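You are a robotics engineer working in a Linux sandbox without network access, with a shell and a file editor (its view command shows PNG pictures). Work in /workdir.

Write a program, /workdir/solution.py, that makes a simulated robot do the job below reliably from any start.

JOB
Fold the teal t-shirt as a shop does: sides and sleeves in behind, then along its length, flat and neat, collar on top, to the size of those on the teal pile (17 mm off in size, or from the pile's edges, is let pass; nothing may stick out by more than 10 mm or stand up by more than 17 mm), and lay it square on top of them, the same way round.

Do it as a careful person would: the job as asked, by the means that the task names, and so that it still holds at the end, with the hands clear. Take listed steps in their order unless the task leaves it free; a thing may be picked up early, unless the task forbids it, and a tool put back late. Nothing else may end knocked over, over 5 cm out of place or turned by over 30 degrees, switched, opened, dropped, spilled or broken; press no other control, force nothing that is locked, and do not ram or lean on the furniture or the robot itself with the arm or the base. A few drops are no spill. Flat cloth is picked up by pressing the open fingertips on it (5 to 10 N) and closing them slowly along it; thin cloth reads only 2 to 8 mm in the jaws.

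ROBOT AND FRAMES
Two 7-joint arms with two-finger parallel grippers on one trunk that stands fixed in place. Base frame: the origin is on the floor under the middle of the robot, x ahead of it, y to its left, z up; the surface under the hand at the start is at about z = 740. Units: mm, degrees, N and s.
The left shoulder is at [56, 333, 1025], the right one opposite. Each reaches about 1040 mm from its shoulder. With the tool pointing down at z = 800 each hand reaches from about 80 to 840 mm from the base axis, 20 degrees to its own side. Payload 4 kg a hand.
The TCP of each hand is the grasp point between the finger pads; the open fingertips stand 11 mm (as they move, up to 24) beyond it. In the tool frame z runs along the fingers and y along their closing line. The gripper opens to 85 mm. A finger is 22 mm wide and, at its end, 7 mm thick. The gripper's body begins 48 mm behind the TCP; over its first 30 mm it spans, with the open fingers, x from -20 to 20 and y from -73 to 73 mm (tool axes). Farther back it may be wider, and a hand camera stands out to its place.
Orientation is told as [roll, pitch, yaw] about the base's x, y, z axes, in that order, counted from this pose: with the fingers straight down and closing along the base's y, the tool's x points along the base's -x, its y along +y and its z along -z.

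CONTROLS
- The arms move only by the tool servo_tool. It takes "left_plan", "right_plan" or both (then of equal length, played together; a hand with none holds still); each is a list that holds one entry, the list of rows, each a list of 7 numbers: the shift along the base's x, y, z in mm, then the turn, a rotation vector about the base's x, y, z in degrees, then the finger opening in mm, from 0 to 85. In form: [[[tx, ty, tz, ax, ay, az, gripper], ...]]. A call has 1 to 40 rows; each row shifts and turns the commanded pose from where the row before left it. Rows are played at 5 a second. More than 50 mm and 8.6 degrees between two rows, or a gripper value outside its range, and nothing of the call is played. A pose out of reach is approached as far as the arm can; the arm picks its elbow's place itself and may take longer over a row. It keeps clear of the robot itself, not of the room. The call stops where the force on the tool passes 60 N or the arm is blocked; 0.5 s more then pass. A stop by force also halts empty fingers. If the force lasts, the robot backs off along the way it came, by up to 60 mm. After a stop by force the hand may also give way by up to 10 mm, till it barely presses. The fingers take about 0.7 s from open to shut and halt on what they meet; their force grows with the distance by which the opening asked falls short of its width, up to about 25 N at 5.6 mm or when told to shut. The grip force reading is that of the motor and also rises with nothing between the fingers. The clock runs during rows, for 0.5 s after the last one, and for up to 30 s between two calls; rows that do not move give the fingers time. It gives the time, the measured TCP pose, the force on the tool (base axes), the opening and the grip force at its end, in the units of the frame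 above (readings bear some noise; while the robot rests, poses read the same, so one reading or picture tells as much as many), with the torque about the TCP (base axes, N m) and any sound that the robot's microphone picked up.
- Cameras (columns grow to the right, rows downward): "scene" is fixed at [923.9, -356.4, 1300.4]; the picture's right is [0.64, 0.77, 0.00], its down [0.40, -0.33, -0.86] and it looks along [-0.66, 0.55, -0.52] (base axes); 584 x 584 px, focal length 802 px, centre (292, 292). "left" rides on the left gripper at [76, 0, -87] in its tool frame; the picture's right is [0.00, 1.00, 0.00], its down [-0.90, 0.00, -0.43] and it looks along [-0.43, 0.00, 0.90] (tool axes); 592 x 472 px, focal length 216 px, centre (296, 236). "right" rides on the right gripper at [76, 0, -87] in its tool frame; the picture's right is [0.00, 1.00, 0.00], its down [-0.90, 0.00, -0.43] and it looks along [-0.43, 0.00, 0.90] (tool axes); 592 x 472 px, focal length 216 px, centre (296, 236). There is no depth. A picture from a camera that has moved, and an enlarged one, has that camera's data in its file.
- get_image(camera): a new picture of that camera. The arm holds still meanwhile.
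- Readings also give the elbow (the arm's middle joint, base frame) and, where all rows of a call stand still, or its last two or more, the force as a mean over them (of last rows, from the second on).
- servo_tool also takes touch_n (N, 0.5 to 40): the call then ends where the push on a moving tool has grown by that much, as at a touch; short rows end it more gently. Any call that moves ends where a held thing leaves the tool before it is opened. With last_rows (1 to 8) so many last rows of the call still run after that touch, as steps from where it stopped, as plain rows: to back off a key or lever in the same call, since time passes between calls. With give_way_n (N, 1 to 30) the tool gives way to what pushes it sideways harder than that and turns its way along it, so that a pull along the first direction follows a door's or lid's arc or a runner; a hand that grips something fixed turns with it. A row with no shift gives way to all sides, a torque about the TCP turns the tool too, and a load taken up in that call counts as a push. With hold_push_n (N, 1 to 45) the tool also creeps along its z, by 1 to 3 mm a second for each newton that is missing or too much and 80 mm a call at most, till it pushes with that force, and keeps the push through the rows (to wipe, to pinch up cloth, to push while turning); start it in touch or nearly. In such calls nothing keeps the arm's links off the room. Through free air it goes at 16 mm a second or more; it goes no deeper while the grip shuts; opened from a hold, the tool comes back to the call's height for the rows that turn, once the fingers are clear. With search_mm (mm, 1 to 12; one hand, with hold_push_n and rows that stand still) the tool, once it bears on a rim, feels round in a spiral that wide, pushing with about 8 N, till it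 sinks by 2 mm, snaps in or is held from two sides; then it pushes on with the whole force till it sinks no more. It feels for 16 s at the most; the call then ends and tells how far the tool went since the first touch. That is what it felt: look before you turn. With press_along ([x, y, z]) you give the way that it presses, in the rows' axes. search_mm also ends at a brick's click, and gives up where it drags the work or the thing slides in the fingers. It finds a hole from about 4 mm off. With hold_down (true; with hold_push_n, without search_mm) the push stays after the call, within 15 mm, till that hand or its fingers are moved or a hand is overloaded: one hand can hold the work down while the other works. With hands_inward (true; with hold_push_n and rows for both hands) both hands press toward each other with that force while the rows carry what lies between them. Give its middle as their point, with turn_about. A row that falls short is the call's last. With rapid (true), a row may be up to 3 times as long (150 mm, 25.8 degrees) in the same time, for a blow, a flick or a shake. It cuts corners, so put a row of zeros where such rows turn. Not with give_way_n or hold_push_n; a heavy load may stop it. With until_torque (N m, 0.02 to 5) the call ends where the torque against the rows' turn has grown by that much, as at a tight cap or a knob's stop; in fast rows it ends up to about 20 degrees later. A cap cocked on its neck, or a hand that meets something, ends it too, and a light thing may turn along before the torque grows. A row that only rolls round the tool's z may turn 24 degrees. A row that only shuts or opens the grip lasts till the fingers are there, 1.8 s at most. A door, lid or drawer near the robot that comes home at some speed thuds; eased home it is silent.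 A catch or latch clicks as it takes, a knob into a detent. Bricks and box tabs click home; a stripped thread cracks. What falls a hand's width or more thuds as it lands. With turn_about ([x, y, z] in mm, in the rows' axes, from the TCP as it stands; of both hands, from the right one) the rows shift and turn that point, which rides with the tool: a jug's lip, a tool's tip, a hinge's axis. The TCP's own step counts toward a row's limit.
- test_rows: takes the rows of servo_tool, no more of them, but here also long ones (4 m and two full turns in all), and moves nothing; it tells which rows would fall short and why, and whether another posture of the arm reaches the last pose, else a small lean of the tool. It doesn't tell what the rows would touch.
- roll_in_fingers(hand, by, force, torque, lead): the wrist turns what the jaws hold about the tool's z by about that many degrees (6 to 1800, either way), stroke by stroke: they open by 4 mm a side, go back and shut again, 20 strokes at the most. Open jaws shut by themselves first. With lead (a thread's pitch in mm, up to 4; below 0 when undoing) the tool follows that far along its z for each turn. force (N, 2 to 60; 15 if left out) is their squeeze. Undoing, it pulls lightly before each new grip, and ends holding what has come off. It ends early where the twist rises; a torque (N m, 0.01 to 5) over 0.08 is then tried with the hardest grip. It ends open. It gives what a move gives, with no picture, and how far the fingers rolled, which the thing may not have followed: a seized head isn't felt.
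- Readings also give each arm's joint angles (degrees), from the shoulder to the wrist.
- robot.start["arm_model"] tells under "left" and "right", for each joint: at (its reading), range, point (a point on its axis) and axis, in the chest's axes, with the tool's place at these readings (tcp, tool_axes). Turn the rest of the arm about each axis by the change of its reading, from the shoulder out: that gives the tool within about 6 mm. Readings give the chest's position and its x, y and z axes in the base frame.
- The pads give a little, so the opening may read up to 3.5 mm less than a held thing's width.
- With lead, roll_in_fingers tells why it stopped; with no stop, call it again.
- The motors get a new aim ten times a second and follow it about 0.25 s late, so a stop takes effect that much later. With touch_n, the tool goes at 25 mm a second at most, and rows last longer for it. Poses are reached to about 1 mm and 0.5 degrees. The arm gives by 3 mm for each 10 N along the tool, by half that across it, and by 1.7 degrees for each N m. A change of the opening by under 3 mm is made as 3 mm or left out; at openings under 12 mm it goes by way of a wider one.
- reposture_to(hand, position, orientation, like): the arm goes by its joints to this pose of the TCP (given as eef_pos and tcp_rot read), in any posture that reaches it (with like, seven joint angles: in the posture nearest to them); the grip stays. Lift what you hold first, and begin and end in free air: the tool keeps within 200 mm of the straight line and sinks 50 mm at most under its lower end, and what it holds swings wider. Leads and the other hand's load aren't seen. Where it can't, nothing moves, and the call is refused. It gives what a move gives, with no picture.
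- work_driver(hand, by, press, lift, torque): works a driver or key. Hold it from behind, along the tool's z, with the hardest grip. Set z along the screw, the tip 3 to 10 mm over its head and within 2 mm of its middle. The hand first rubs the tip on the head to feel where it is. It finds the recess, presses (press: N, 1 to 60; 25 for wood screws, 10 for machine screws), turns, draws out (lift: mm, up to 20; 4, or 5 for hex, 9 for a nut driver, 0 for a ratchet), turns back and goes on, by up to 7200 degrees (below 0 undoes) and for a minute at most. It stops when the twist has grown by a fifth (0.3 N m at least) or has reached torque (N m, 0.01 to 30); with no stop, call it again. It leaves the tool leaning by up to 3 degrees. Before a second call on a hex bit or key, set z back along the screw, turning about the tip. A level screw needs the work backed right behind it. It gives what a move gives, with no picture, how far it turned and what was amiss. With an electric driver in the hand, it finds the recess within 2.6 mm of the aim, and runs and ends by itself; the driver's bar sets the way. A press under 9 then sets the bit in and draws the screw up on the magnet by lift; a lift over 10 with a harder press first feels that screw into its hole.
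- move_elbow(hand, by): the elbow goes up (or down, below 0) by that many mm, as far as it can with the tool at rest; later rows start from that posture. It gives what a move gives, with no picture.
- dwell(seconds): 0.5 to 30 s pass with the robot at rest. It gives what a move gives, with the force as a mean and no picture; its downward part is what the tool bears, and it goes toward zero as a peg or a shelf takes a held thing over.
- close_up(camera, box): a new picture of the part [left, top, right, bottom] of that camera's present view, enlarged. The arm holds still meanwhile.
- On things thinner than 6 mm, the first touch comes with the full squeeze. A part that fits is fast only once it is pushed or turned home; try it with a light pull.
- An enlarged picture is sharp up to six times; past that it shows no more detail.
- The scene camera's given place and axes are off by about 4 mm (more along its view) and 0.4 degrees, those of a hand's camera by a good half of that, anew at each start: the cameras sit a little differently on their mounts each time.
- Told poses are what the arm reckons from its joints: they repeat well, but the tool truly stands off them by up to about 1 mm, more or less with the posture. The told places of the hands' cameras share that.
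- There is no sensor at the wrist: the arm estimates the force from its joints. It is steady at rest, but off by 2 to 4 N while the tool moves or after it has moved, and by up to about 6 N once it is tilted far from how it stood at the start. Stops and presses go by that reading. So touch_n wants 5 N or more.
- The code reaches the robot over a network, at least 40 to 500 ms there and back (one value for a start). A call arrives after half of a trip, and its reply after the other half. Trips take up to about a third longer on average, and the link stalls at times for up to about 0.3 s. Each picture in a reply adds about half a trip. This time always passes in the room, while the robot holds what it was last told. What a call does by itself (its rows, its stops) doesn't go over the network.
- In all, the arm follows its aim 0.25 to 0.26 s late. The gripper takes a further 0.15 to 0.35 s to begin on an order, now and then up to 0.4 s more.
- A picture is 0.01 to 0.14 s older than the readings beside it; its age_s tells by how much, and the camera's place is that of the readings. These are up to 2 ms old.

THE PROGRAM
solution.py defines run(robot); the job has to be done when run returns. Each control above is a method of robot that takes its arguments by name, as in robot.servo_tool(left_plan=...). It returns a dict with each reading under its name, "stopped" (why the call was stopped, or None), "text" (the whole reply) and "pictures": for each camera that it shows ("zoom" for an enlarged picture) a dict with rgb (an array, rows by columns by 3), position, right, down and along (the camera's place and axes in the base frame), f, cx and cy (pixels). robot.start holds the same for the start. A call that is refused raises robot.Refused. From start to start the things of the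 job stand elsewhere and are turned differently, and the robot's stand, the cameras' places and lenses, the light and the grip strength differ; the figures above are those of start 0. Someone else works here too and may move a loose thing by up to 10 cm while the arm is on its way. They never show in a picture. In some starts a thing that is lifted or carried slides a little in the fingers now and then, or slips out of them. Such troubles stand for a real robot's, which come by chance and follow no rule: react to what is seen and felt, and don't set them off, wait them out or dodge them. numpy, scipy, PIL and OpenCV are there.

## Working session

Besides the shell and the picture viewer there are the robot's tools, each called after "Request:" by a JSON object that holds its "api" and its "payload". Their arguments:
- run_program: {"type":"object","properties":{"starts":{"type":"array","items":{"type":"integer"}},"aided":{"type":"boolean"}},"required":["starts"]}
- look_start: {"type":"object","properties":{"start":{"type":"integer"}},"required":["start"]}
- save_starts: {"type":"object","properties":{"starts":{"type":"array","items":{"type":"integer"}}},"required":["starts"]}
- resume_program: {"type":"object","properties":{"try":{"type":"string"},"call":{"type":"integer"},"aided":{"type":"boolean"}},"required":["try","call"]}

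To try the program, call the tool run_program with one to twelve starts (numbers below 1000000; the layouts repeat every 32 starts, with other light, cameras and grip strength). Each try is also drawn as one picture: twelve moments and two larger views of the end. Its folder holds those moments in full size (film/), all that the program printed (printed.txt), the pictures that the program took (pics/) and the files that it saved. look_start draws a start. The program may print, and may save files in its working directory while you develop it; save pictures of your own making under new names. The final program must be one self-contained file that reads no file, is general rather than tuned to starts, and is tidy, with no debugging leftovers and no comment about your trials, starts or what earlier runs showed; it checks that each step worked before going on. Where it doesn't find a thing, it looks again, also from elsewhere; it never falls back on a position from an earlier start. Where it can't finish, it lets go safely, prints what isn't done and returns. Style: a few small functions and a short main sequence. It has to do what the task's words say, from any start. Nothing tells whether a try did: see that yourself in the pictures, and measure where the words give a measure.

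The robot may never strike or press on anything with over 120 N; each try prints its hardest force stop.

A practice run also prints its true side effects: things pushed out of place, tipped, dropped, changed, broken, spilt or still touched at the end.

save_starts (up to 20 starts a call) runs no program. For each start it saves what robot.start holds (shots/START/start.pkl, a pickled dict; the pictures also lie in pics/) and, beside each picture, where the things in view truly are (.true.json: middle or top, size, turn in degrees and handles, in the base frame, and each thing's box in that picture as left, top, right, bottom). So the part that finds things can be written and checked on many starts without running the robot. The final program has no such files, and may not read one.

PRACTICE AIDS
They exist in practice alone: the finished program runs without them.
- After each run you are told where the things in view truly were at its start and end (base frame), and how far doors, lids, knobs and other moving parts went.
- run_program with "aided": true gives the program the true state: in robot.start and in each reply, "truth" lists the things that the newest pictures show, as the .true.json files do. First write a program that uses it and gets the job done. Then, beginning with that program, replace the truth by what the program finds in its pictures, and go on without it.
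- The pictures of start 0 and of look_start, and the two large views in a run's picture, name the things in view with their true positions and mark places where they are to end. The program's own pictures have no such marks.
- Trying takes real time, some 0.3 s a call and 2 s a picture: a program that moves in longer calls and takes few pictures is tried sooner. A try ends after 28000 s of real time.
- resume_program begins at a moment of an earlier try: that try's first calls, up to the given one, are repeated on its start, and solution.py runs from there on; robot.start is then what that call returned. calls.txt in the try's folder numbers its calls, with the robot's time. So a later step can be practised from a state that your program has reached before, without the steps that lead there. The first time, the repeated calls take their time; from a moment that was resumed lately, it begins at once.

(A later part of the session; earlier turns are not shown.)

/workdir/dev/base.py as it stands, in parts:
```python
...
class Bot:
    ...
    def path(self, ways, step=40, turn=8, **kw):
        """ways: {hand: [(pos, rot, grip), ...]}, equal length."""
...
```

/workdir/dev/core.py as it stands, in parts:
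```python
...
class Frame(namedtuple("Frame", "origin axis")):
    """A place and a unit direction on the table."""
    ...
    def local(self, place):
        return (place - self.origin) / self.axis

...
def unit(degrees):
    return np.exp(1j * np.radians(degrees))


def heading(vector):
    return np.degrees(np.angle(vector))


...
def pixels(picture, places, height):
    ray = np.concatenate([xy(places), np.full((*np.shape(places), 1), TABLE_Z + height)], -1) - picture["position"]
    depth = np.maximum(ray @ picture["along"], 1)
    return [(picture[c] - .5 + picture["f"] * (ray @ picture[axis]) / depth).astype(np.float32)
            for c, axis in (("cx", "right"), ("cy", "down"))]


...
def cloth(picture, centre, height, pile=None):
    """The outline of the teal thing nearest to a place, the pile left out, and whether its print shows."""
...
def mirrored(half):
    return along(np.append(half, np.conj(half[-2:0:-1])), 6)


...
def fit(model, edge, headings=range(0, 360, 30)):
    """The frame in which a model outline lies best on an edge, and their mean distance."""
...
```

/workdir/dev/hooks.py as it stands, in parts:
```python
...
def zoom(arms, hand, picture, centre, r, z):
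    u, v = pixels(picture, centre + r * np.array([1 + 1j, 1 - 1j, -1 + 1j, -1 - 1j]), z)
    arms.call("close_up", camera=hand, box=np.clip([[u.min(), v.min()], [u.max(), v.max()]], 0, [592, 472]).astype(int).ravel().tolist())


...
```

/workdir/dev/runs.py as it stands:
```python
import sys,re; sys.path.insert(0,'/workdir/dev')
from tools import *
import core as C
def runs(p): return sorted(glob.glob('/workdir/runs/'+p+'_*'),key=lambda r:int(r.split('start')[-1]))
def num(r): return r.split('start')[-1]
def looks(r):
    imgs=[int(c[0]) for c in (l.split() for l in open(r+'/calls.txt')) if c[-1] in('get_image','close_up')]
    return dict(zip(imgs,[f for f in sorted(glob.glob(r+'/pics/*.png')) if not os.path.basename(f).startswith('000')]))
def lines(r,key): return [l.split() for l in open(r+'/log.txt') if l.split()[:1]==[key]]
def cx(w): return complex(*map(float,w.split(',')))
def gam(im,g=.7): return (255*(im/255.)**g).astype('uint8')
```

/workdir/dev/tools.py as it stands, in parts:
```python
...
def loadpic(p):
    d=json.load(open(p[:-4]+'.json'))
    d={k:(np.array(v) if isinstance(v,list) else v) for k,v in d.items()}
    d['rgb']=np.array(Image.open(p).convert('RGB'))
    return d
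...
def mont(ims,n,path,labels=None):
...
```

Request:
{"api": "run_program", "payload": {"starts": [148,149,150,151,152,153,154,155,156,157,158,159]}}

```text
start 148: the program ran to its end; ended at 279 s after 124 calls; force stops 0; side effects: none; picture: runs/042_start148/film.png
truly, at the start (base frame, mm): teal t-shirt middle [621.0, -18.0, 764.0], its own corners (two of the hem, then the upper outer ends) [[604.0, 7.0, 741.0], [601.0, -18.0, 741.0], [661.0, -54.0, 741.0], [540.0, -33.0, 747.0]], the middle of its top edge [678.0, 5.0, 750.0], 24% lying open; folded teal t-shirt middle [613.0, -262.0, 792.0], turned -58.0 degrees; folded teal t-shirt middle [614.0, -259.0, 771.0], turned -57.0 degrees; folded teal t-shirt middle [613.0, -268.0, 750.0], turned -59.0 degrees
truly, at the end (base frame, mm): teal t-shirt middle [607.0, -264.0, 814.0], its own corners (two of the hem, then the upper outer ends) [[653.0, -201.0, 819.0], [678.0, -242.0, 811.0], [605.0, -208.0, 825.0], [610.0, -264.0, 814.0]], the middle of its top edge [700.0, -204.0, 811.0], 28% lying open; folded teal t-shirt middle [614.0, -262.0, 792.0], turned -58.0 degrees; folded teal t-shirt middle [614.0, -259.0, 771.0], turned -57.0 degrees; folded teal t-shirt middle [613.0, -268.0, 750.0], turned -59.0 degrees

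start 149: the program ran to its end; ended at 325 s after 134 calls; force stops 0; side effects: none; picture: runs/042_start149/film.png
truly, at the start (base frame, mm): teal t-shirt middle [447.0, 56.0, 764.0], its own corners (two of the hem, then the upper outer ends) [[444.0, 86.0, 741.0], [429.0, 66.0, 741.0], [463.0, 4.0, 741.0], [369.0, 82.0, 747.0]], the middle of its top edge [507.0, 48.0, 750.0], 23% lying open; folded teal t-shirt middle [527.0, -271.0, 792.0], turned -121.0 degrees; folded teal t-shirt middle [532.0, -266.0, 771.0], turned -120.0 degrees; folded teal t-shirt middle [524.0, -269.0, 750.0], turned -123.0 degrees
truly, at the end (base frame, mm): teal t-shirt middle [516.0, -262.0, 814.0], its own corners (two of the hem, then the upper outer ends) [[604.0, -293.0, 811.0], [572.0, -342.0, 811.0], [577.0, -238.0, 823.0], [487.0, -252.0, 814.0]], the middle of its top edge [616.0, -319.0, 804.0], 27% lying open; folded teal t-shirt middle [528.0, -272.0, 792.0], turned -121.0 degrees; folded teal t-shirt middle [532.0, -266.0, 771.0], turned -120.0 degrees; folded teal t-shirt middle [524.0, -269.0, 750.0], turned -123.0 degrees

start 150: the program ran to its end; ended at 302 s after 129 calls; force stops 0; side effects: none; picture: runs/042_start150/film.png
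truly, at the start (base frame, mm): teal t-shirt middle [482.0, -40.0, 764.0], its own corners (two of the hem, then the upper outer ends) [[470.0, -11.0, 741.0], [461.0, -35.0, 741.0], [511.0, -85.0, 741.0], [399.0, -35.0, 747.0]], the middle of its top edge [542.0, -31.0, 750.0], 23% lying open; folded teal t-shirt middle [618.0, -333.0, 792.0], turned -94.0 degrees; folded teal t-shirt middle [624.0, -330.0, 771.0], turned -93.0 degrees; folded teal t-shirt middle [618.0, -338.0, 750.0], turned -96.0 degrees
truly, at the end (base frame, mm): teal t-shirt middle [609.0, -327.0, 815.0], its own corners (two of the hem, then the upper outer ends) [[697.0, -315.0, 811.0], [687.0, -360.0, 811.0], [636.0, -288.0, 823.0], [607.0, -304.0, 820.0]], the middle of its top edge [724.0, -340.0, 804.0], 27% lying open; folded teal t-shirt middle [619.0, -333.0, 792.0], turned -94.0 degrees; folded teal t-shirt middle [624.0, -331.0, 771.0], turned -93.0 degrees; folded teal t-shirt middle [618.0, -338.0, 750.0], turned -96.0 degrees

start 151: the program ran to its end; ended at 287 s after 125 calls; force stops 0; side effects: none; picture: runs/042_start151/film.png
truly, at the start (base frame, mm): teal t-shirt middle [553.0, 33.0, 764.0], its own corners (two of the hem, then the upper outer ends) [[534.0, 57.0, 741.0], [532.0, 32.0, 741.0], [594.0, -3.0, 741.0], [472.0, 14.0, 747.0]], the middle of its top edge [608.0, 57.0, 750.0], 24% lying open; folded teal t-shirt middle [612.0, -216.0, 792.0], turned -75.0 degrees; folded teal t-shirt middle [617.0, -207.0, 771.0], turned -74.0 degrees; folded teal t-shirt middle [613.0, -213.0, 750.0], turned -76.0 degrees
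truly, at the end (base frame, mm): teal t-shirt middle [600.0, -213.0, 815.0], its own corners (two of the hem, then the upper outer ends) [[680.0, -196.0, 817.0], [686.0, -228.0, 811.0], [618.0, -170.0, 825.0], [569.0, -188.0, 815.0]], the middle of its top edge [711.0, -171.0, 804.0], 27% lying open; folded teal t-shirt middle [613.0, -216.0, 792.0], turned -75.0 degrees; folded teal t-shirt middle [617.0, -207.0, 771.0], turned -74.0 degrees; folded teal t-shirt middle [614.0, -213.0, 750.0], turned -76.0 degrees

start 152: the program ran to its end; ended at 316 s after 138 calls; force stops 0; side effects: none; picture: runs/042_start152/film.png
truly, at the start (base frame, mm): teal t-shirt middle [592.0, 35.0, 764.0], its own corners (two of the hem, then the upper outer ends) [[588.0, 65.0, 741.0], [574.0, 44.0, 741.0], [610.0, -17.0, 741.0], [514.0, 60.0, 747.0]], the middle of its top edge [652.0, 28.0, 750.0], 23% lying open; folded teal t-shirt middle [548.0, -321.0, 792.0], turned -109.0 degrees; folded teal t-shirt middle [553.0, -320.0, 771.0], turned -108.0 degrees; folded teal t-shirt middle [546.0, -323.0, 750.0], turned -110.0 degrees
truly, at the end (base frame, mm): teal t-shirt middle [539.0, -315.0, 814.0], its own corners (two of the hem, then the upper outer ends) [[630.0, -315.0, 809.0], [603.0, -373.0, 811.0], [573.0, -280.0, 832.0], [513.0, -286.0, 814.0]], the middle of its top edge [640.0, -370.0, 804.0], 28% lying open; folded teal t-shirt middle [549.0, -322.0, 792.0], turned -109.0 degrees; folded teal t-shirt middle [553.0, -320.0, 771.0], turned -108.0 degrees; folded teal t-shirt middle [546.0, -323.0, 750.0], turned -110.0 degrees

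start 153: the program ran to its end; ended at 300 s after 131 calls; force stops 0; side effects: none; picture: runs/042_start153/film.png
truly, at the start (base frame, mm): teal t-shirt middle [492.0, 0.0, 764.0], its own corners (two of the hem, then the upper outer ends) [[482.0, 29.0, 741.0], [472.0, 5.0, 741.0], [521.0, -46.0, 741.0], [410.0, 6.0, 747.0]], the middle of its top edge [553.0, 8.0, 750.0], 23% lying open; folded teal t-shirt middle [574.0, -372.0, 792.0], turned -114.0 degrees; folded teal t-shirt middle [579.0, -367.0, 771.0], turned -113.0 degrees; folded teal t-shirt middle [571.0, -369.0, 750.0], turned -116.0 degrees
truly, at the end (base frame, mm): teal t-shirt middle [569.0, -366.0, 815.0], its own corners (two of the hem, then the upper outer ends) [[642.0, -399.0, 811.0], [616.0, -421.0, 814.0], [617.0, -342.0, 826.0], [569.0, -346.0, 821.0]], the middle of its top edge [669.0, -423.0, 804.0], 28% lying open; folded teal t-shirt middle [574.0, -372.0, 792.0], turned -114.0 degrees; folded teal t-shirt middle [579.0, -367.0, 771.0], turned -113.0 degrees; folded teal t-shirt middle [571.0, -369.0, 750.0], turned -116.0 degrees

start 154: the program ran to its end; ended at 313 s after 143 calls; force stops 0; side effects: none; picture: runs/042_start154/film.png
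truly, at the start (base frame, mm): teal t-shirt middle [626.0, 41.0, 764.0], its own corners (two of the hem, then the upper outer ends) [[629.0, 71.0, 741.0], [610.0, 54.0, 741.0], [631.0, -13.0, 741.0], [555.0, 83.0, 747.0]], the middle of its top edge [683.0, 20.0, 750.0], 24% lying open; folded teal t-shirt middle [719.0, -265.0, 792.0], turned -67.0 degrees; folded teal t-shirt middle [722.0, -263.0, 771.0], turned -66.0 degrees; folded teal t-shirt middle [720.0, -268.0, 750.0], turned -69.0 degrees
truly, at the end (base frame, mm): teal t-shirt middle [714.0, -274.0, 814.0], its own corners (two of the hem, then the upper outer ends) [[764.0, -223.0, 819.0], [789.0, -272.0, 813.0], [719.0, -226.0, 820.0], [700.0, -270.0, 808.0]], the middle of its top edge [831.0, -234.0, 803.0], 29% lying open; folded teal t-shirt middle [720.0, -265.0, 792.0], turned -67.0 degrees; folded teal t-shirt middle [722.0, -263.0, 771.0], turned -66.0 degrees; folded teal t-shirt middle [720.0, -268.0, 750.0], turned -69.0 degrees

start 155: the program ran to its end; ended at 296 s after 129 calls; force stops 0; side effects: none; picture: runs/042_start155/film.png
truly, at the start (base frame, mm): teal t-shirt middle [472.0, 214.0, 764.0], its own corners (two of the hem, then the upper outer ends) [[460.0, 243.0, 741.0], [451.0, 219.0, 741.0], [501.0, 169.0, 741.0], [389.0, 219.0, 747.0]], the middle of its top edge [532.0, 223.0, 750.0], 23% lying open; folded teal t-shirt middle [483.0, -152.0, 792.0], turned -91.0 degrees; folded teal t-shirt middle [490.0, -147.0, 771.0], turned -90.0 degrees; folded teal t-shirt middle [483.0, -155.0, 750.0], turned -93.0 degrees
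truly, at the end (base frame, mm): teal t-shirt middle [471.0, -152.0, 814.0], its own corners (two of the hem, then the upper outer ends) [[552.0, -141.0, 811.0], [549.0, -184.0, 810.0], [520.0, -104.0, 822.0], [440.0, -144.0, 811.0]], the middle of its top edge [589.0, -152.0, 804.0], 28% lying open; folded teal t-shirt middle [484.0, -152.0, 792.0], turned -91.0 degrees; folded teal t-shirt middle [490.0, -147.0, 771.0], turned -90.0 degrees; folded teal t-shirt middle [483.0, -155.0, 750.0], turned -93.0 degrees

start 156: the program ran to its end; ended at 346 s after 138 calls; force stops 0; side effects: none; picture: runs/042_start156/film.png
truly, at the start (base frame, mm): teal t-shirt middle [559.0, 70.0, 764.0], its own corners (two of the hem, then the upper outer ends) [[546.0, 97.0, 741.0], [539.0, 73.0, 741.0], [592.0, 27.0, 741.0], [477.0, 69.0, 747.0]], the middle of its top edge [618.0, 82.0, 750.0], 23% lying open; folded teal t-shirt middle [609.0, -181.0, 792.0], turned -123.0 degrees; folded teal t-shirt middle [614.0, -176.0, 771.0], turned -122.0 degrees; folded teal t-shirt middle [606.0, -179.0, 750.0], turned -125.0 degrees
truly, at the end (base frame, mm): teal t-shirt middle [605.0, -170.0, 815.0], its own corners (two of the hem, then the upper outer ends) [[683.0, -217.0, 815.0], [640.0, -255.0, 815.0], [648.0, -150.0, 820.0], [581.0, -135.0, 815.0]], the middle of its top edge [699.0, -232.0, 816.0], 25% lying open; folded teal t-shirt middle [610.0, -181.0, 792.0], turned -123.0 degrees; folded teal t-shirt middle [614.0, -176.0, 771.0], turned -122.0 degrees; folded teal t-shirt middle [606.0, -179.0, 750.0], turned -125.0 degrees

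start 157: the program ran to its end; ended at 270 s after 128 calls; force stops 0; side effects: none; picture: runs/042_start157/film.png
truly, at the start (base frame, mm): teal t-shirt middle [633.0, 77.0, 764.0], its own corners (two of the hem, then the upper outer ends) [[635.0, 107.0, 741.0], [617.0, 90.0, 741.0], [642.0, 23.0, 741.0], [560.0, 115.0, 747.0]], the middle of its top edge [691.0, 60.0, 750.0], 23% lying open; folded teal t-shirt middle [650.0, -250.0, 792.0], turned -101.0 degrees; folded teal t-shirt middle [655.0, -254.0, 771.0], turned -100.0 degrees; folded teal t-shirt middle [648.0, -257.0, 750.0], turned -103.0 degrees
truly, at the end (base frame, mm): teal t-shirt middle [643.0, -248.0, 814.0], its own corners (two of the hem, then the upper outer ends) [[732.0, -248.0, 814.0], [708.0, -288.0, 810.0], [677.0, -218.0, 819.0], [622.0, -257.0, 812.0]], the middle of its top edge [758.0, -258.0, 804.0], 27% lying open; folded teal t-shirt middle [650.0, -250.0, 792.0], turned -101.0 degrees; folded teal t-shirt middle [655.0, -254.0, 771.0], turned -100.0 degrees; folded teal t-shirt middle [648.0, -257.0, 750.0], turned -103.0 degrees

start 158: the program ran to its end; ended at 292 s after 131 calls; force stops 0; side effects: none; picture: runs/042_start158/film.png
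truly, at the start (base frame, mm): teal t-shirt middle [588.0, 146.0, 764.0], its own corners (two of the hem, then the upper outer ends) [[587.0, 177.0, 741.0], [571.0, 158.0, 741.0], [600.0, 93.0, 741.0], [513.0, 179.0, 747.0]], the middle of its top edge [647.0, 133.0, 750.0], 23% lying open; folded teal t-shirt middle [644.0, -268.0, 792.0], turned -93.0 degrees; folded teal t-shirt middle [650.0, -265.0, 771.0], turned -92.0 degrees; folded teal t-shirt middle [644.0, -273.0, 750.0], turned -94.0 degrees
truly, at the end (base frame, mm): teal t-shirt middle [635.0, -267.0, 814.0], its own corners (two of the hem, then the upper outer ends) [[714.0, -244.0, 811.0], [704.0, -295.0, 812.0], [616.0, -281.0, 807.0], [617.0, -243.0, 812.0]], the middle of its top edge [750.0, -277.0, 804.0], 29% lying open; folded teal t-shirt middle [645.0, -268.0, 792.0], turned -93.0 degrees; folded teal t-shirt middle [650.0, -265.0, 771.0], turned -92.0 degrees; folded teal t-shirt middle [644.0, -273.0, 750.0], turned -94.0 degrees

start 159: the program ran to its end; ended at 310 s after 128 calls; force stops 0; side effects: none; picture: runs/042_start159/film.png
truly, at the start (base frame, mm): teal t-shirt middle [581.0, 58.0, 764.0], its own corners (two of the hem, then the upper outer ends) [[585.0, 88.0, 741.0], [566.0, 72.0, 741.0], [585.0, 3.0, 741.0], [512.0, 102.0, 747.0]], the middle of its top edge [638.0, 35.0, 750.0], 23% lying open; folded teal t-shirt middle [642.0, -273.0, 792.0], turned -117.0 degrees; folded teal t-shirt middle [647.0, -267.0, 771.0], turned -116.0 degrees; folded teal t-shirt middle [639.0, -270.0, 750.0], turned -119.0 degrees
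truly, at the end (base frame, mm): teal t-shirt middle [632.0, -270.0, 814.0], its own corners (two of the hem, then the upper outer ends) [[728.0, -285.0, 810.0], [675.0, -331.0, 811.0], [691.0, -239.0, 818.0], [636.0, -258.0, 809.0]], the middle of its top edge [724.0, -337.0, 804.0], 29% lying open; folded teal t-shirt middle [643.0, -273.0, 792.0], turned -117.0 degrees; folded teal t-shirt middle [647.0, -267.0, 771.0], turned -116.0 degrees; folded teal t-shirt middle [639.0, -270.0, 750.0], turned -119.0 degrees
```

```bash
cd /workdir; for s in 148 149 150 151 152 153 154 155 156 157 158 159; do echo "$s: $(cat runs/042_start$s/printed.txt | tr '\n' ' ' | cut -c1-200)"; done; cd dev; python3 judge.py 042 "148:614,-262,-58 149:528,-272,-121 150:619,-333,-94 151:613,-216,-75 152:549,-322,-109 153:574,-372,-114 154:720,-265,-67 155:484,-152,-91 156:610,-181,-123 157:650,-250,-101 158:645,-268,-93 159:643,-273,-117"; cat judge.py
```

```text
148: 
149: 
150: 
151: 
152: 
153: 
154: 
155: 
156: 
157: 
158: 
159: 
148 size 229x194 s -112..117 L/R 88/90 97/84 104/78 max 104/90 up 10 at 3,34 zooms 2
149 size 223x182 s -115..108 L/R 86/92 90/88 85/88 max 90/92 up 8 at -30,-9 zooms 2
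150 size 228x178 s -113..116 L/R 87/79 89/86 87/87 max 90/88 up 14 at 6,31 zooms 2
151 size 225x180 s -115..111 L/R 81/85 89/84 92/78 max 93/87 up 15 at -15,39 zooms 2
152 size 223x181 s -112..111 L/R 87/89 89/87 86/85 max 91/90 up 16 at 8,41 zooms 4
153 size 230x185 s -110..119 L/R 96/83 91/85 93/88 max 96/89 up 13 at 11,40 zooms 2
154 size 231x189 s -108..123 L/R 69/106 80/102 80/100 max 82/107 up 11 at 11,7 zooms 2
155 size 226x185 s -114..112 L/R 80/90 87/92 87/92 max 90/94 up 11 at 19,43 zooms 2
156 size 223x178 s -112..112 L/R 92/78 87/82 85/85 max 93/85 up 13 at -22,11 zooms 2
157 size 220x182 s -108..112 L/R 86/88 90/85 91/83 max 94/89 up 9 at 16,31 zooms 2
158 size 226x200 s -108..118 L/R 99/89 103/93 102/87 max 107/94 up 8 at 13,-72 zooms 2
159 size 229x194 s -116..112 L/R 89/95 92/98 85/102 max 93/102 up 11 at -72,72 zooms 2
# judge.py <try> "start:x,y,yaw ..." : final outline and height of unaided runs against the true pile
from runs import *
T={a.split(':')[0]:list(map(float,a.split(':')[1].split(','))) for a in sys.argv[2].split()}
def outline(p,pile,z):
    g=C.grid(0,150,1.); rgb=cv2.remap(C.blurred(p['rgb'],1),*C.pixels(p,pile(g),z),cv2.INTER_LINEAR)
    teal,ink=C.inks(rgb); m=cv2.morphologyEx((teal|ink).astype('uint8'),cv2.MORPH_CLOSE,np.ones((9,9)))
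    c,r=C.contours(m)[0][:,0].T
    return g[r,c]
def view(c,fr,Z,R,N):
    k=np.linspace(R,-R,2*N); im=cv2.remap(c['rgb'],*C.pixels(c,fr(k[:,None]+1j*k),Z),cv2.INTER_CUBIC)
    return cv2.resize(gam(im,.75),(N,N),interpolation=cv2.INTER_AREA)
out=[];lab=[];N=280
for r in runs(sys.argv[1]):
    if num(r) not in T: continue
    x,y,a=T[num(r)]; pile=C.Frame(complex(x,y),C.unit(a+90))
    last=loadpic(sorted(glob.glob(r+'/pics/*right.png'))[-1]); Z=[loadpic(f) for f in sorted(glob.glob(r+'/pics/*zoom.png'))[-2:]]
    q=pile.local(C.cloth(last,pile.origin,78)[0])
    zp=pile
    if Z:
        mid=np.mean([complex(*z['position'][:2]) for z in Z]); 
        if abs(mid-complex(*last['position'][:2]))>25: zp=C.Frame(pile.origin+mid-complex(*last['position'][:2]),pile.axis)
        g=C.grid(0,72,1); H=C.relief(Z,zp(g),np.arange(62,123)); h=int(H.max()-np.median(H)); at=g.flat[C.blurred(H,2).argmax()]
    else: h,at=0,0j
    print(f"{num(r)} size {np.ptp(q.real):.0f}x{np.ptp(q.imag):.0f} s {q.real.min():.0f}..{q.real.max():.0f} L/R",*[f"{C.side_at(q,s,1):.0f}/{-C.side_at(q,s,-1):.0f}" for s in (-85,-20,55)],f"max {q.imag.max():.0f}/{-q.imag.min():.0f} up {h} at {at.real:.0f},{at.imag:.0f}",'zooms',len(glob.glob(r+'/pics/*zoom.png')))
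    im=view(last,pile,78,140,N); a,b=int(N/2-94.5*N/280),int(N/2-114.5*N/280); cv2.rectangle(im,(a,b),(N-a,N-b),(255,0,0),1)
    out.append(im); lab.append(num(r))
mont(out,4,'/tmp/o.jpg',lab)
```

View /tmp/o.jpg

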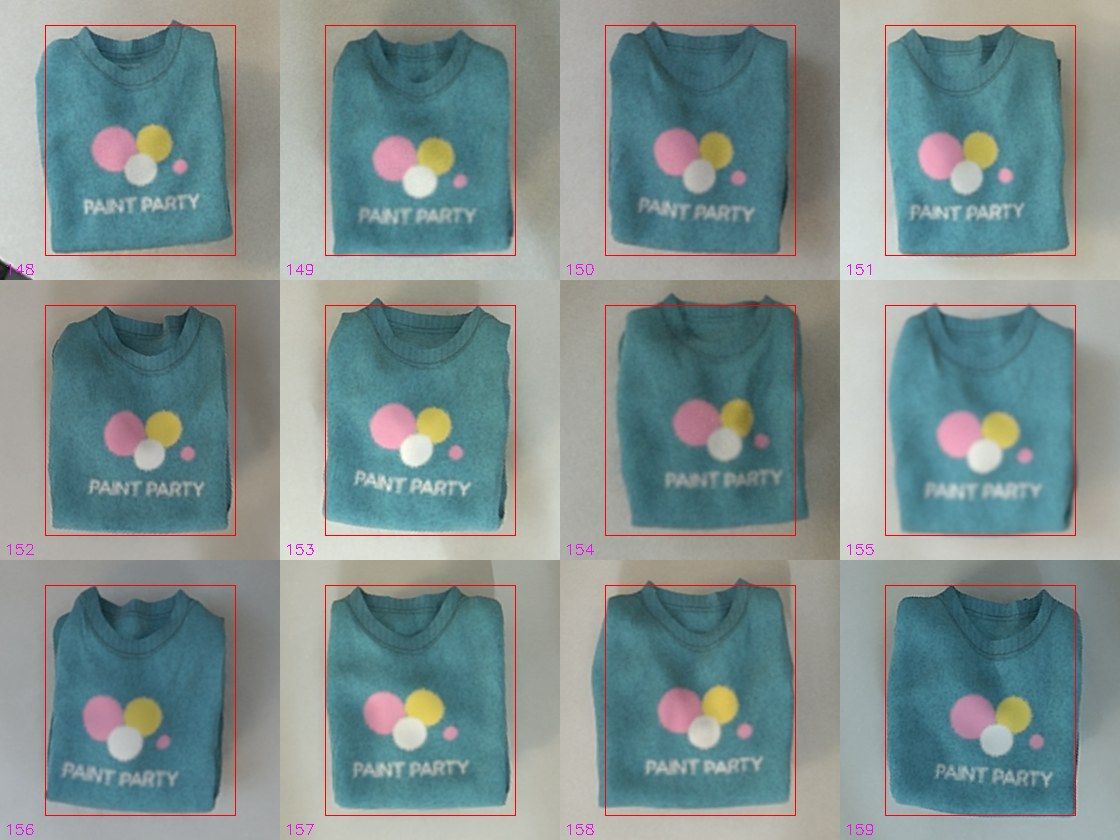

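```bash
cd /workdir; sed -n '/^def edge_offsets/,/^# ----/p' solution.py | head -60; sed -n '/^def find_pile/,/^def /p' solution.py; for s in 154 158 148; do echo == $s; tail -22 runs/042_start$s/calls.txt | cut -c1-170; done; ls runs/042_start154/pics | tail -8; ls runs/042_start154/film; cat dev/runs.py
```

```text
def edge_offsets(arms, pile, axis):
    """How far the stacked shirt's far, near, left and right edges lie beyond those of the pile."""
    edge, face = find(arms, "right", Frame(pile.origin, axis), 430, PILE_HEIGHT + THICKNESS - 5)
    if not face:
        raise Trouble("the shirt does not lie front up on the pile")
    local = pile.local(edge)
    return np.array([local.real.max(), -local.real.min(), local.imag.max(), -local.imag.min()]) - np.repeat([LENGTH, WIDTH], 2) / 2


def highest_spot(arms, pile):
    """Where the stacked shirt stands up most, and by how much over its own level."""
    zooms, top = [], PILE_HEIGHT + THICKNESS
    for shift in (45j, -45j):
        u, v = pixels(look(arms, "right", Frame(pile(shift), 1), 400), grid(pile.origin, 150, 300), top)
        box = np.clip([[u.min(), v.min()], [u.max(), v.max()]], 0, [592, 472]).astype(int).ravel().tolist()
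        zooms.append(arms.call("close_up", camera="right", box=box)["pictures"]["zoom"])
    local = grid(0, 72, 1)
    heights = relief(zooms, pile(local), np.arange(PILE_HEIGHT, top + 40))
    return local.flat[blurred(heights, 2).argmax()], int(heights.max() - np.median(heights))


def work_place(table, left_edge, pile):
    """The frame for the flat shirt: near the table's front edge, beside the pile, with the hem in reach of both hands."""
    base = table.local(0)
    across = max(base.imag, table.local(pile(mirrored(FOLDED))).imag.max() + 255)
    sleeves = table.at(max(25, base.real + 290) + 120 + 1j * min(across, table.local(left_edge).imag - 300))
    for turn in range(0, 12, 2):
        work = sleeves.at(0, unit(-turn)).at(-120)
        if abs(work(435 - 65j) - SHOULDER["right"]) < 865:
            break
    if abs(work(425 + 140j) - SHOULDER["left"]) > REACH:
        raise Trouble("the table has no place that both hands reach")
    return work


def survey(arms):
    """Find a place for the work, the pile and the loose shirt."""
    for reach, turn in ((380, 0), (480, 25)):
        for hand, k in SIGN.items():
            arms.straighten(hand, pose(hand, reach + 250j * k, 440, OPEN, turn * k, 6 * unit(turn * k), True))
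        pictures = [arms.picture(h) for h in ("right", "left")]
        things = teal_things(pictures)
        if len(things) == 2:
            break
    else:
        raise Trouble("the shirt and the pile are not both to be found")
    table = strongest_border(pictures, things[1], np.arange(120, 241.), 350, np.arange(120, 480, 3.)).at(0, -1)
    left = strongest_border(pictures, table(120), [heading(table.axis) + 90], 90, np.arange(200, 900, 3.))
    pile = find_pile(arms, things[0], table.axis)
    return work_place(table, left.origin, pile), pile, things[1]


# ---------------------------------------------------------------- handling cloth
def find_pile(arms, place, axis):
    for allowed in (3, 4, 7):
        edge, _ = find(arms, "right", Frame(place, axis), 430, PILE_HEIGHT - 9)
        pile, error = fit(mirrored(FOLDED), edge[abs(edge - place) < 200])
        if error < allowed and abs(pile.origin - place) < 60:
            return pile
        place = pile.origin
    raise Trouble("the pile is not to be found")


def edge_offsets(arms, pile, axis):
== 154
122 286.5 s servo_tool
123 286.6 s get_image
124 286.8 s close_up
125 288.6 s servo_tool
126 288.7 s get_image
127 288.9 s close_up
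128 290.3 s servo_tool
129 290.6 s get_image
130 293.5 s servo_tool
131 296.1 s servo_tool
132 298.3 s servo_tool
133 299.3 s servo_tool
134 300.3 s servo_tool
135 301.9 s servo_tool
136 302.1 s get_image
137 304.5 s servo_tool
138 307.1 s servo_tool
139 309.2 s servo_tool
140 310.3 s servo_tool
141 311.1 s servo_tool
142 312.7 s servo_tool
143 312.9 s get_image
== 158
110 264.9 s servo_tool
111 266.6 s servo_tool
112 269.2 s servo_tool
113 270.2 s servo_tool
114 271.2 s servo_tool
115 272.5 s servo_tool
116 275.1 s servo_tool
117 276.9 s servo_tool
118 279.1 s servo_tool
119 279.2 s get_image
120 279.4 s close_up
121 280.7 s servo_tool
122 280.8 s get_image
123 281.0 s close_up
124 282.3 s servo_tool
125 282.5 s get_image
126 284.6 s servo_tool
127 287.3 s servo_tool
128 289.3 s servo_tool
129 290.3 s servo_tool
130 292.0 s servo_tool
131 292.1 s get_image
== 148
103 253.8 s servo_tool
104 254.9 s servo_tool
105 255.8 s servo_tool
106 257.2 s servo_tool
107 259.8 s servo_tool
108 260.9 s servo_tool
109 261.7 s servo_tool
110 263.3 s servo_tool
111 265.9 s servo_tool
112 267.0 s servo_tool
113 267.8 s servo_tool
114 269.0 s servo_tool
115 271.6 s servo_tool
116 272.6 s servo_tool
117 275.2 s servo_tool
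118 275.4 s get_image
119 275.6 s close_up
120 277.0 s servo_tool
121 277.1 s get_image
122 277.3 s close_up
123 278.5 s servo_tool
124 278.6 s get_image
157_zoom.json
157_zoom.png
159_right.json
159_right.png
167_right.json
167_right.png
174_right.json
174_right.png
00_0s.png
01_25s.png
02_51s.png
03_70s.png
04_87s.png
05_104s.png
06_124s.png
07_153s.png
08_192s.png
09_229s.png
10_271s.png
11_313s.png
import sys,re; sys.path.insert(0,'/workdir/dev')
from tools import *
import core as C
def runs(p): return sorted(glob.glob('/workdir/runs/'+p+'_*'),key=lambda r:int(r.split('start')[-1]))
def num(r): return r.split('start')[-1]
def looks(r):
    imgs=[int(c[0]) for c in (l.split() for l in open(r+'/calls.txt')) if c[-1] in('get_image','close_up')]
    return dict(zip(imgs,[f for f in sorted(glob.glob(r+'/pics/*.png')) if not os.path.basename(f).startswith('000')]))
def lines(r,key): return [l.split() for l in open(r+'/log.txt') if l.split()[:1]==[key]]
def cx(w): return complex(*map(float,w.split(',')))
def gam(im,g=.7): return (255*(im/255.)**g).astype('uint8')
```

```bash
cd /workdir/dev; cat > sq.py <<'E'
from runs import *
T={a.split(':')[0]:list(map(float,a.split(':')[1].split(','))) for a in sys.argv[2].split()}
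def view(c,fr,Z,R,N):
    k=np.linspace(R,-R,2*N); im=cv2.remap(c['rgb'],*C.pixels(c,fr(k[:,None]+1j*k),Z),cv2.INTER_CUBIC)
    return cv2.resize(gam(im,.75),(N,N),interpolation=cv2.INTER_AREA)
out=[];lab=[];N=240
for r in runs(sys.argv[1]):
    x,y,a=T[num(r)]; pile=C.Frame(complex(x,y),C.unit(a+90))
    fs=sorted(glob.glob(r+'/pics/*.png')); iz=max(i for i,f in enumerate(fs) if 'zoom' in f)
    # pile as found by the program
    R=[f for f in fs[:iz] if 'right' in f and not os.path.basename(f).startswith('000')]
    own=None
    for f in R[::-1]:
        p=loadpic(f)
        try:
            e,_=C.cloth(p,pile.origin,53); q,err=C.fit(C.mirrored(C.FOLDED),e[abs(e-pile.origin)<200])
        except Exception as ex: continue
        if err<2.5 and abs(p['position'][2]-1260)<60: own=(pile.local(q.origin),C.heading(q.axis/pile.axis),err,os.path.basename(f)); break
    print(num(r),'own pile',own and (np.round(own[0],1),round(own[1],1),round(own[2],1),own[3]))
    for f in fs[iz+1:]:
        p=loadpic(f); q=pile.local(C.cloth(p,pile.origin,78)[0])
        print('   ',os.path.basename(f),np.round([q.real.max()-114.5,-q.real.min()-114.5,q.imag.max()-94.5,-q.imag.min()-94.5]))
        if len(fs[iz+1:])>1:
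            im=view(p,pile,78,140,N); a,b=int(N/2-94.5*N/280),int(N/2-114.5*N/280); cv2.rectangle(im,(a,b),(N-a,N-b),(255,0,0),1)
            out.append(im); lab.append(num(r))
mont(out,6,'/tmp/o.jpg',lab)
E
time python3 sq.py 042 "148:614,-262,-58 149:528,-272,-121 150:619,-333,-94 151:613,-216,-75 152:549,-322,-109 153:574,-372,-114 154:720,-265,-67 155:484,-152,-91 156:610,-181,-123 157:650,-250,-101 158:645,-268,-93 159:643,-273,-117"
```

```text
148 own pile None
    154_right.png [ 3. -3.  9. -4.]
149 own pile (np.complex128(-3.1+0.1j), np.float64(0.7), np.float64(1.1), '005_right.png')
    167_right.png [-6.  1. -5. -2.]
150 own pile None
    160_right.png [ 1. -2. -5. -6.]
151 own pile (np.complex128(-8.1+2.4j), np.float64(1.7), np.float64(1.7), '005_right.png')
    156_right.png [-4.  0. -2. -8.]
152 own pile (np.complex128(-5+1.3j), np.float64(1.2), np.float64(1.2), '005_right.png')
    169_right.png [-4. -2. -4. -4.]
153 own pile (np.complex128(-3.1+2.4j), np.float64(0.7), np.float64(2.4), '005_right.png')
    157_right.png [ 5. -4.  2. -6.]
    163_right.png [ 5. -4.  2. -6.]
154 own pile None
    159_right.png [  9.  -7. -14.  13.]
    167_right.png [  9.  -7. -12.  13.]
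    174_right.png [  9.  -7. -12.  13.]
155 own pile (np.complex128(0.3-3.1j), np.float64(-0.5), np.float64(1.3), '005_right.png')
    159_right.png [-3. -0. -4. -0.]
156 own pile None
    164_right.png [ -3.  -3.  -1. -10.]
    171_right.png [ -3.  -3.  -1. -10.]
157 own pile None
    152_right.png [-2. -7. -0. -7.]
    158_right.png [-2. -6. -1. -6.]
158 own pile None
    155_right.png [ 3. -7. 12. -2.]
    162_right.png [ 4. -7. 12. -1.]
159 own pile None
    160_right.png [-2.  2. -2.  7.]
/workdir/dev/core.py:364: RuntimeWarning: Mean of empty slice.
  frame = Frame(edge.mean() - unit(angle) * model.mean(), unit(angle))
numpy/_core/_methods.py:144: RuntimeWarning: invalid value encountered in scalar divide
  ret = ret.dtype.type(ret / rcount)

real	0m9.383s
user	0m7.953s
sys	0m1.015s
```

View /tmp/o.jpg

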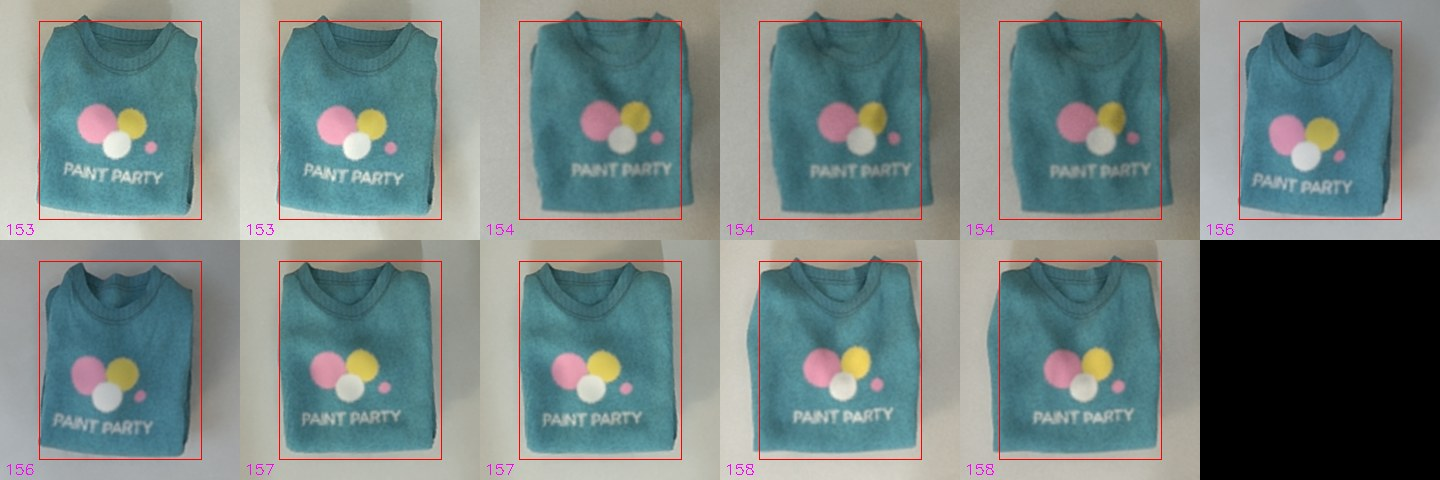

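```bash
cd /workdir; python3 - <<'E'
from PIL import Image
im=Image.open('runs/042_start154/film.png'); print(im.size)
im=Image.open('runs/042_start154/film/11_313s.png'); print(im.size)
E
ls runs/042_start154; ls runs | grep -E 'start(3|35|67|99|131)$'; ls shots | tr '\n' ' '
```

```text
(1280, 1000)
(640, 400)
calls.txt
film
film.png
pics
printed.txt
solution.py
009_start3
040_start131
0 1 10 11 12 13 14 15 16 17 18 19 2 20 21 22 23 24 25 26 27 28 29 3 30 31 4 5 6 7 8 9 
```

View /workdir/runs/042_start154/film.png

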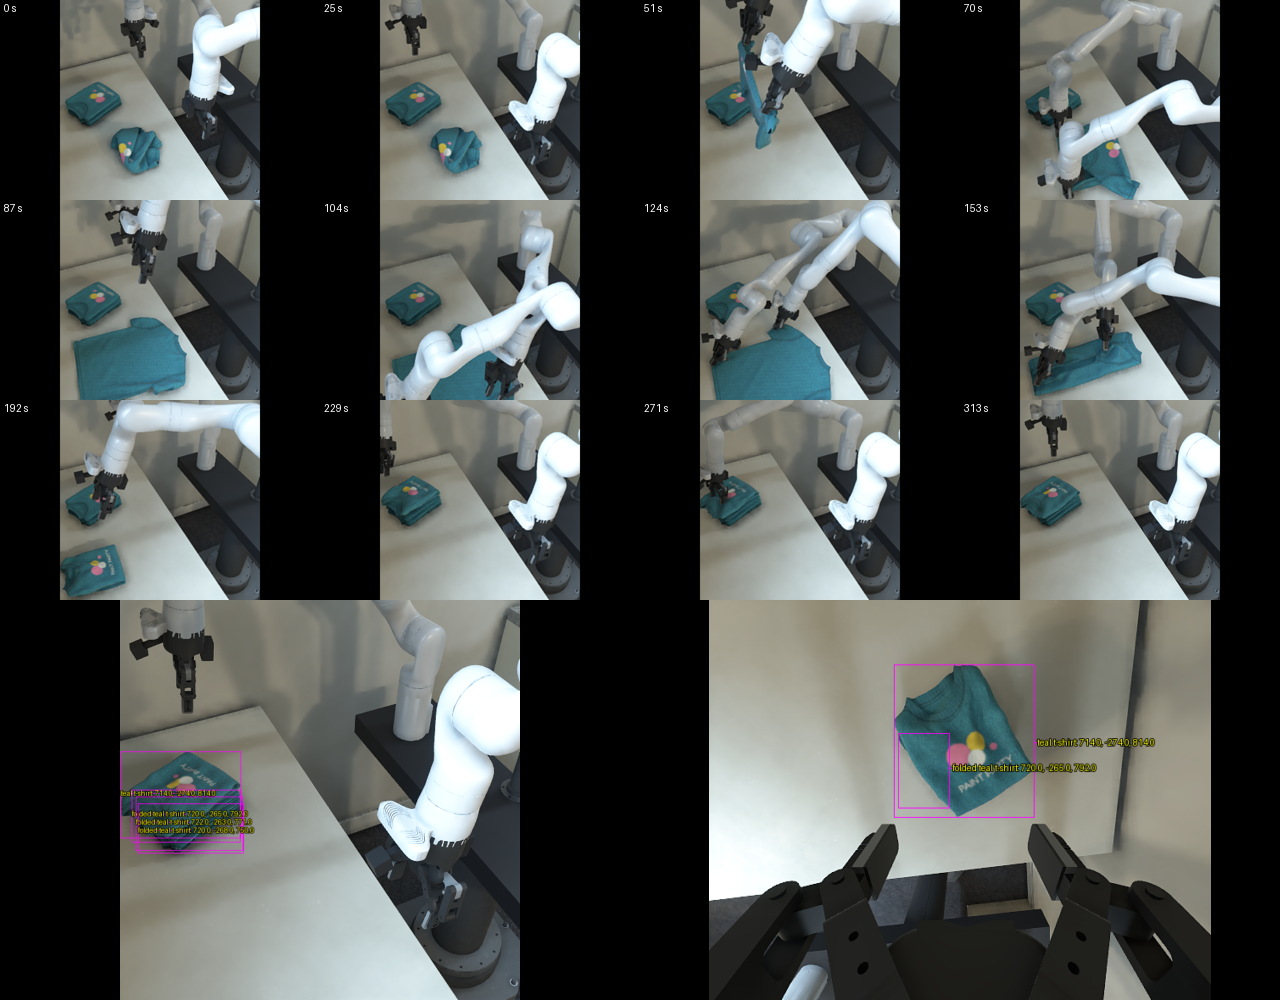

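```bash
cd /workdir/dev; cat > ends.py <<'E'
from runs import *
from PIL import Image
out=[];lab=[]
for r in runs(sys.argv[1]):
    im=np.array(Image.open(sorted(glob.glob(r+'/film/*.png'))[-1]).convert('RGB'))
    f=im.astype(float); m=((2*f[...,0]<.68*(f[...,1]+f[...,2]))&(f[...,1]>25)).astype('uint8')
    m=cv2.morphologyEx(m,cv2.MORPH_OPEN,np.ones((3,3)))
    c=max(cv2.findContours(m,cv2.RETR_EXTERNAL,cv2.CHAIN_APPROX_NONE)[0],key=cv2.contourArea)
    x,y,w,h=cv2.boundingRect(c); R=max(w,h)//2+8
    cr=cv2.getRectSubPix(im,(2*R,2*R),(x+w/2,y+h/2))
    out.append(gam(cv2.resize(cr,(330,330),interpolation=cv2.INTER_CUBIC),.7)); lab.append(num(r))
mont(out,4,'/tmp/o.jpg',lab)
E
python3 ends.py 042
```

```text
Traceback (most recent call last):
  File "/workdir/dev/ends.py", line 8, in <module>
    c=max(cv2.findContours(m,cv2.RETR_EXTERNAL,cv2.CHAIN_APPROX_NONE)[0],key=cv2.contourArea)
ValueError: max() iterable argument is empty
```

View /tmp/o.jpg

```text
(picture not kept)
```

View /workdir/runs/040_start131/film.png

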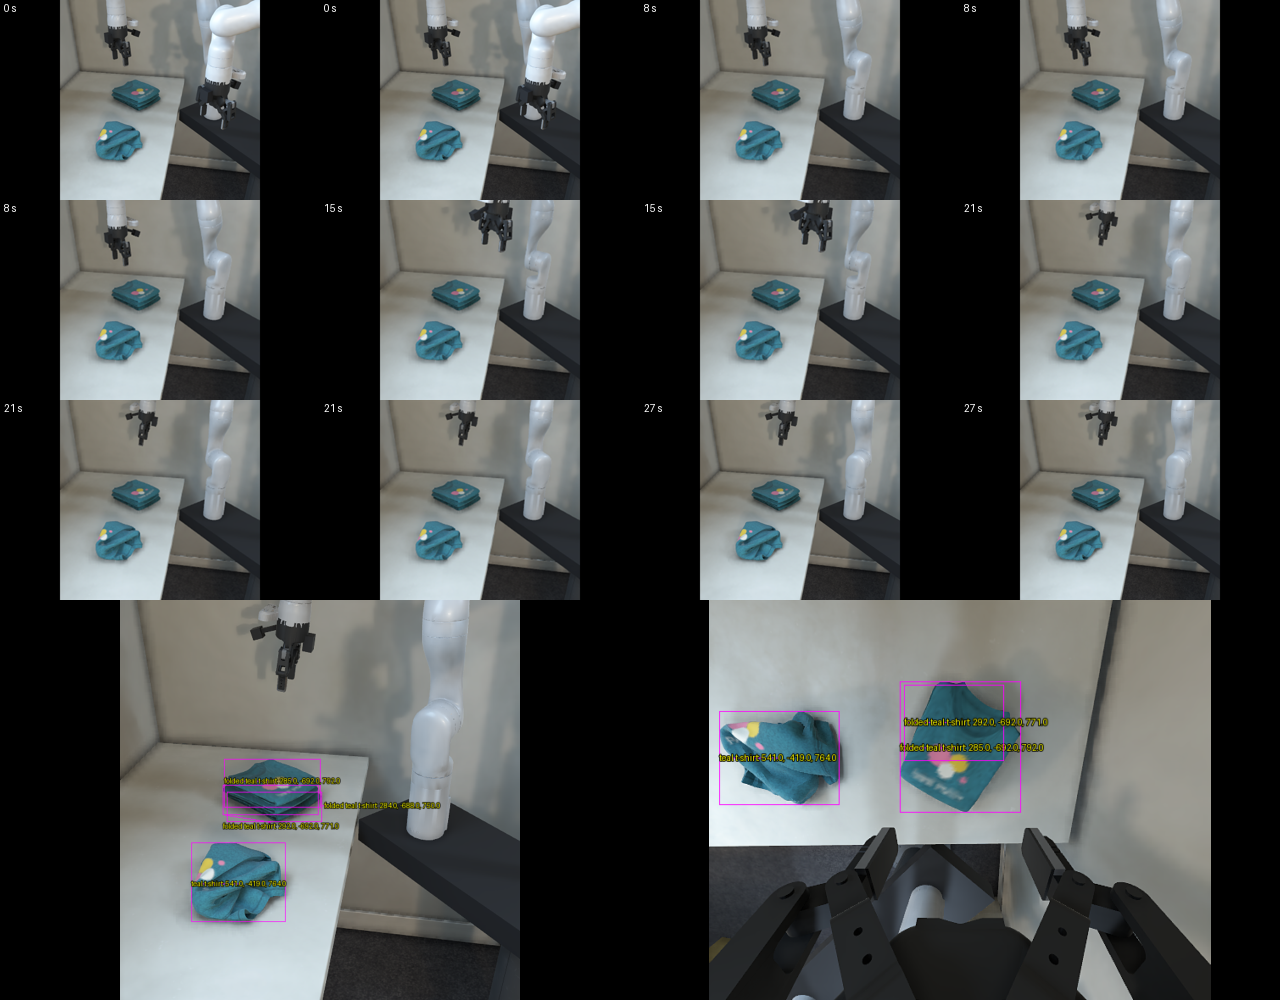

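```bash
cd /workdir/dev; cat > ends.py <<'E'
from runs import *
from PIL import Image
out=[];lab=[]
for r in runs(sys.argv[1]):
    im=np.array(Image.open(sorted(glob.glob(r+'/film/*.png'))[-1]).convert('RGB'))
    f=im.astype(float); m=((2*f[...,0]<.8*(f[...,1]+f[...,2]))&(f[...,1]>25)&(f[...,1]>.8*f[...,2])).astype('uint8')
    m=cv2.morphologyEx(m,cv2.MORPH_OPEN,np.ones((3,3)))
    cs=cv2.findContours(m,cv2.RETR_EXTERNAL,cv2.CHAIN_APPROX_NONE)[0]
    if cs:
        x,y,w,h=cv2.boundingRect(max(cs,key=cv2.contourArea)); R=max(w,h)//2+8
        im=cv2.getRectSubPix(im,(2*R,2*R),(x+w/2,y+h/2))
    out.append(gam(cv2.resize(im,(330,330),interpolation=cv2.INTER_CUBIC),.7)); lab.append(num(r))
mont(out,4,'/tmp/o2.jpg',lab)
E
python3 ends.py 042
```

```text
(no output)
```

View /tmp/o2.jpg

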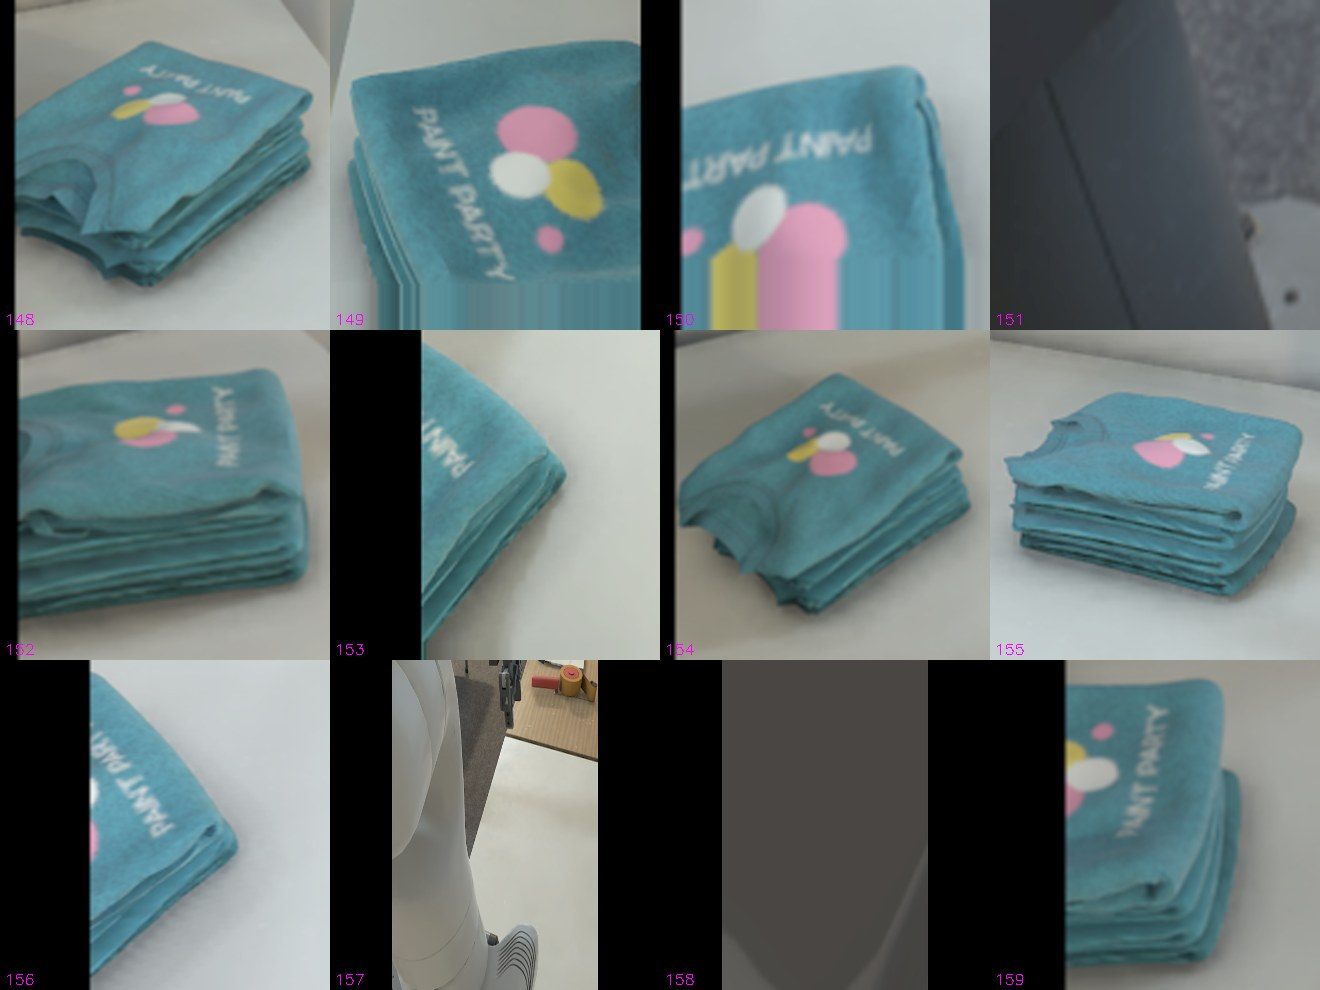

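```bash
cd /workdir/dev; cat > big.py <<'E'
from runs import *
T={a.split(':')[0]:list(map(float,a.split(':')[1].split(','))) for a in sys.argv[2].split()}
out=[];lab=[];N=420;R=140
for r in runs(sys.argv[1]):
    if num(r) not in T: continue
    x,y,a=T[num(r)]; pile=C.Frame(complex(x,y),C.unit(a+90))
    for f in sorted(glob.glob(r+'/pics/*zoom.png'))[-2:]:
        c=loadpic(f); k=np.linspace(R,-R,N)
        im=gam(cv2.remap(c['rgb'],*C.pixels(c,pile(k[:,None]+1j*k),78),cv2.INTER_CUBIC),.7).copy()
        for d,col in((0,(255,0,0)),(17,(255,255,0)),(-17,(255,255,0))):
            p,q=int(N/2-(94.5+d)*N/2/R),int(N/2-(114.5+d)*N/2/R); cv2.rectangle(im,(p,q),(N-p,N-q),col,1)
        out.append(im); lab.append(num(r))
mont(out,4,'/tmp/o3.jpg',lab)
E
python3 big.py 042 "151:613,-216,-75 152:549,-322,-109 154:720,-265,-67 156:610,-181,-123 157:650,-250,-101 158:645,-268,-93"; cd ..; cmp solution.py runs/042_start159/solution.py && echo "solution.py is the file that ran"; grep -nE "open\(|import os|pickle|truth|print\(" solution.py
```

```text
solution.py is the file that ran
1001:        print("Not done:", trouble)
```

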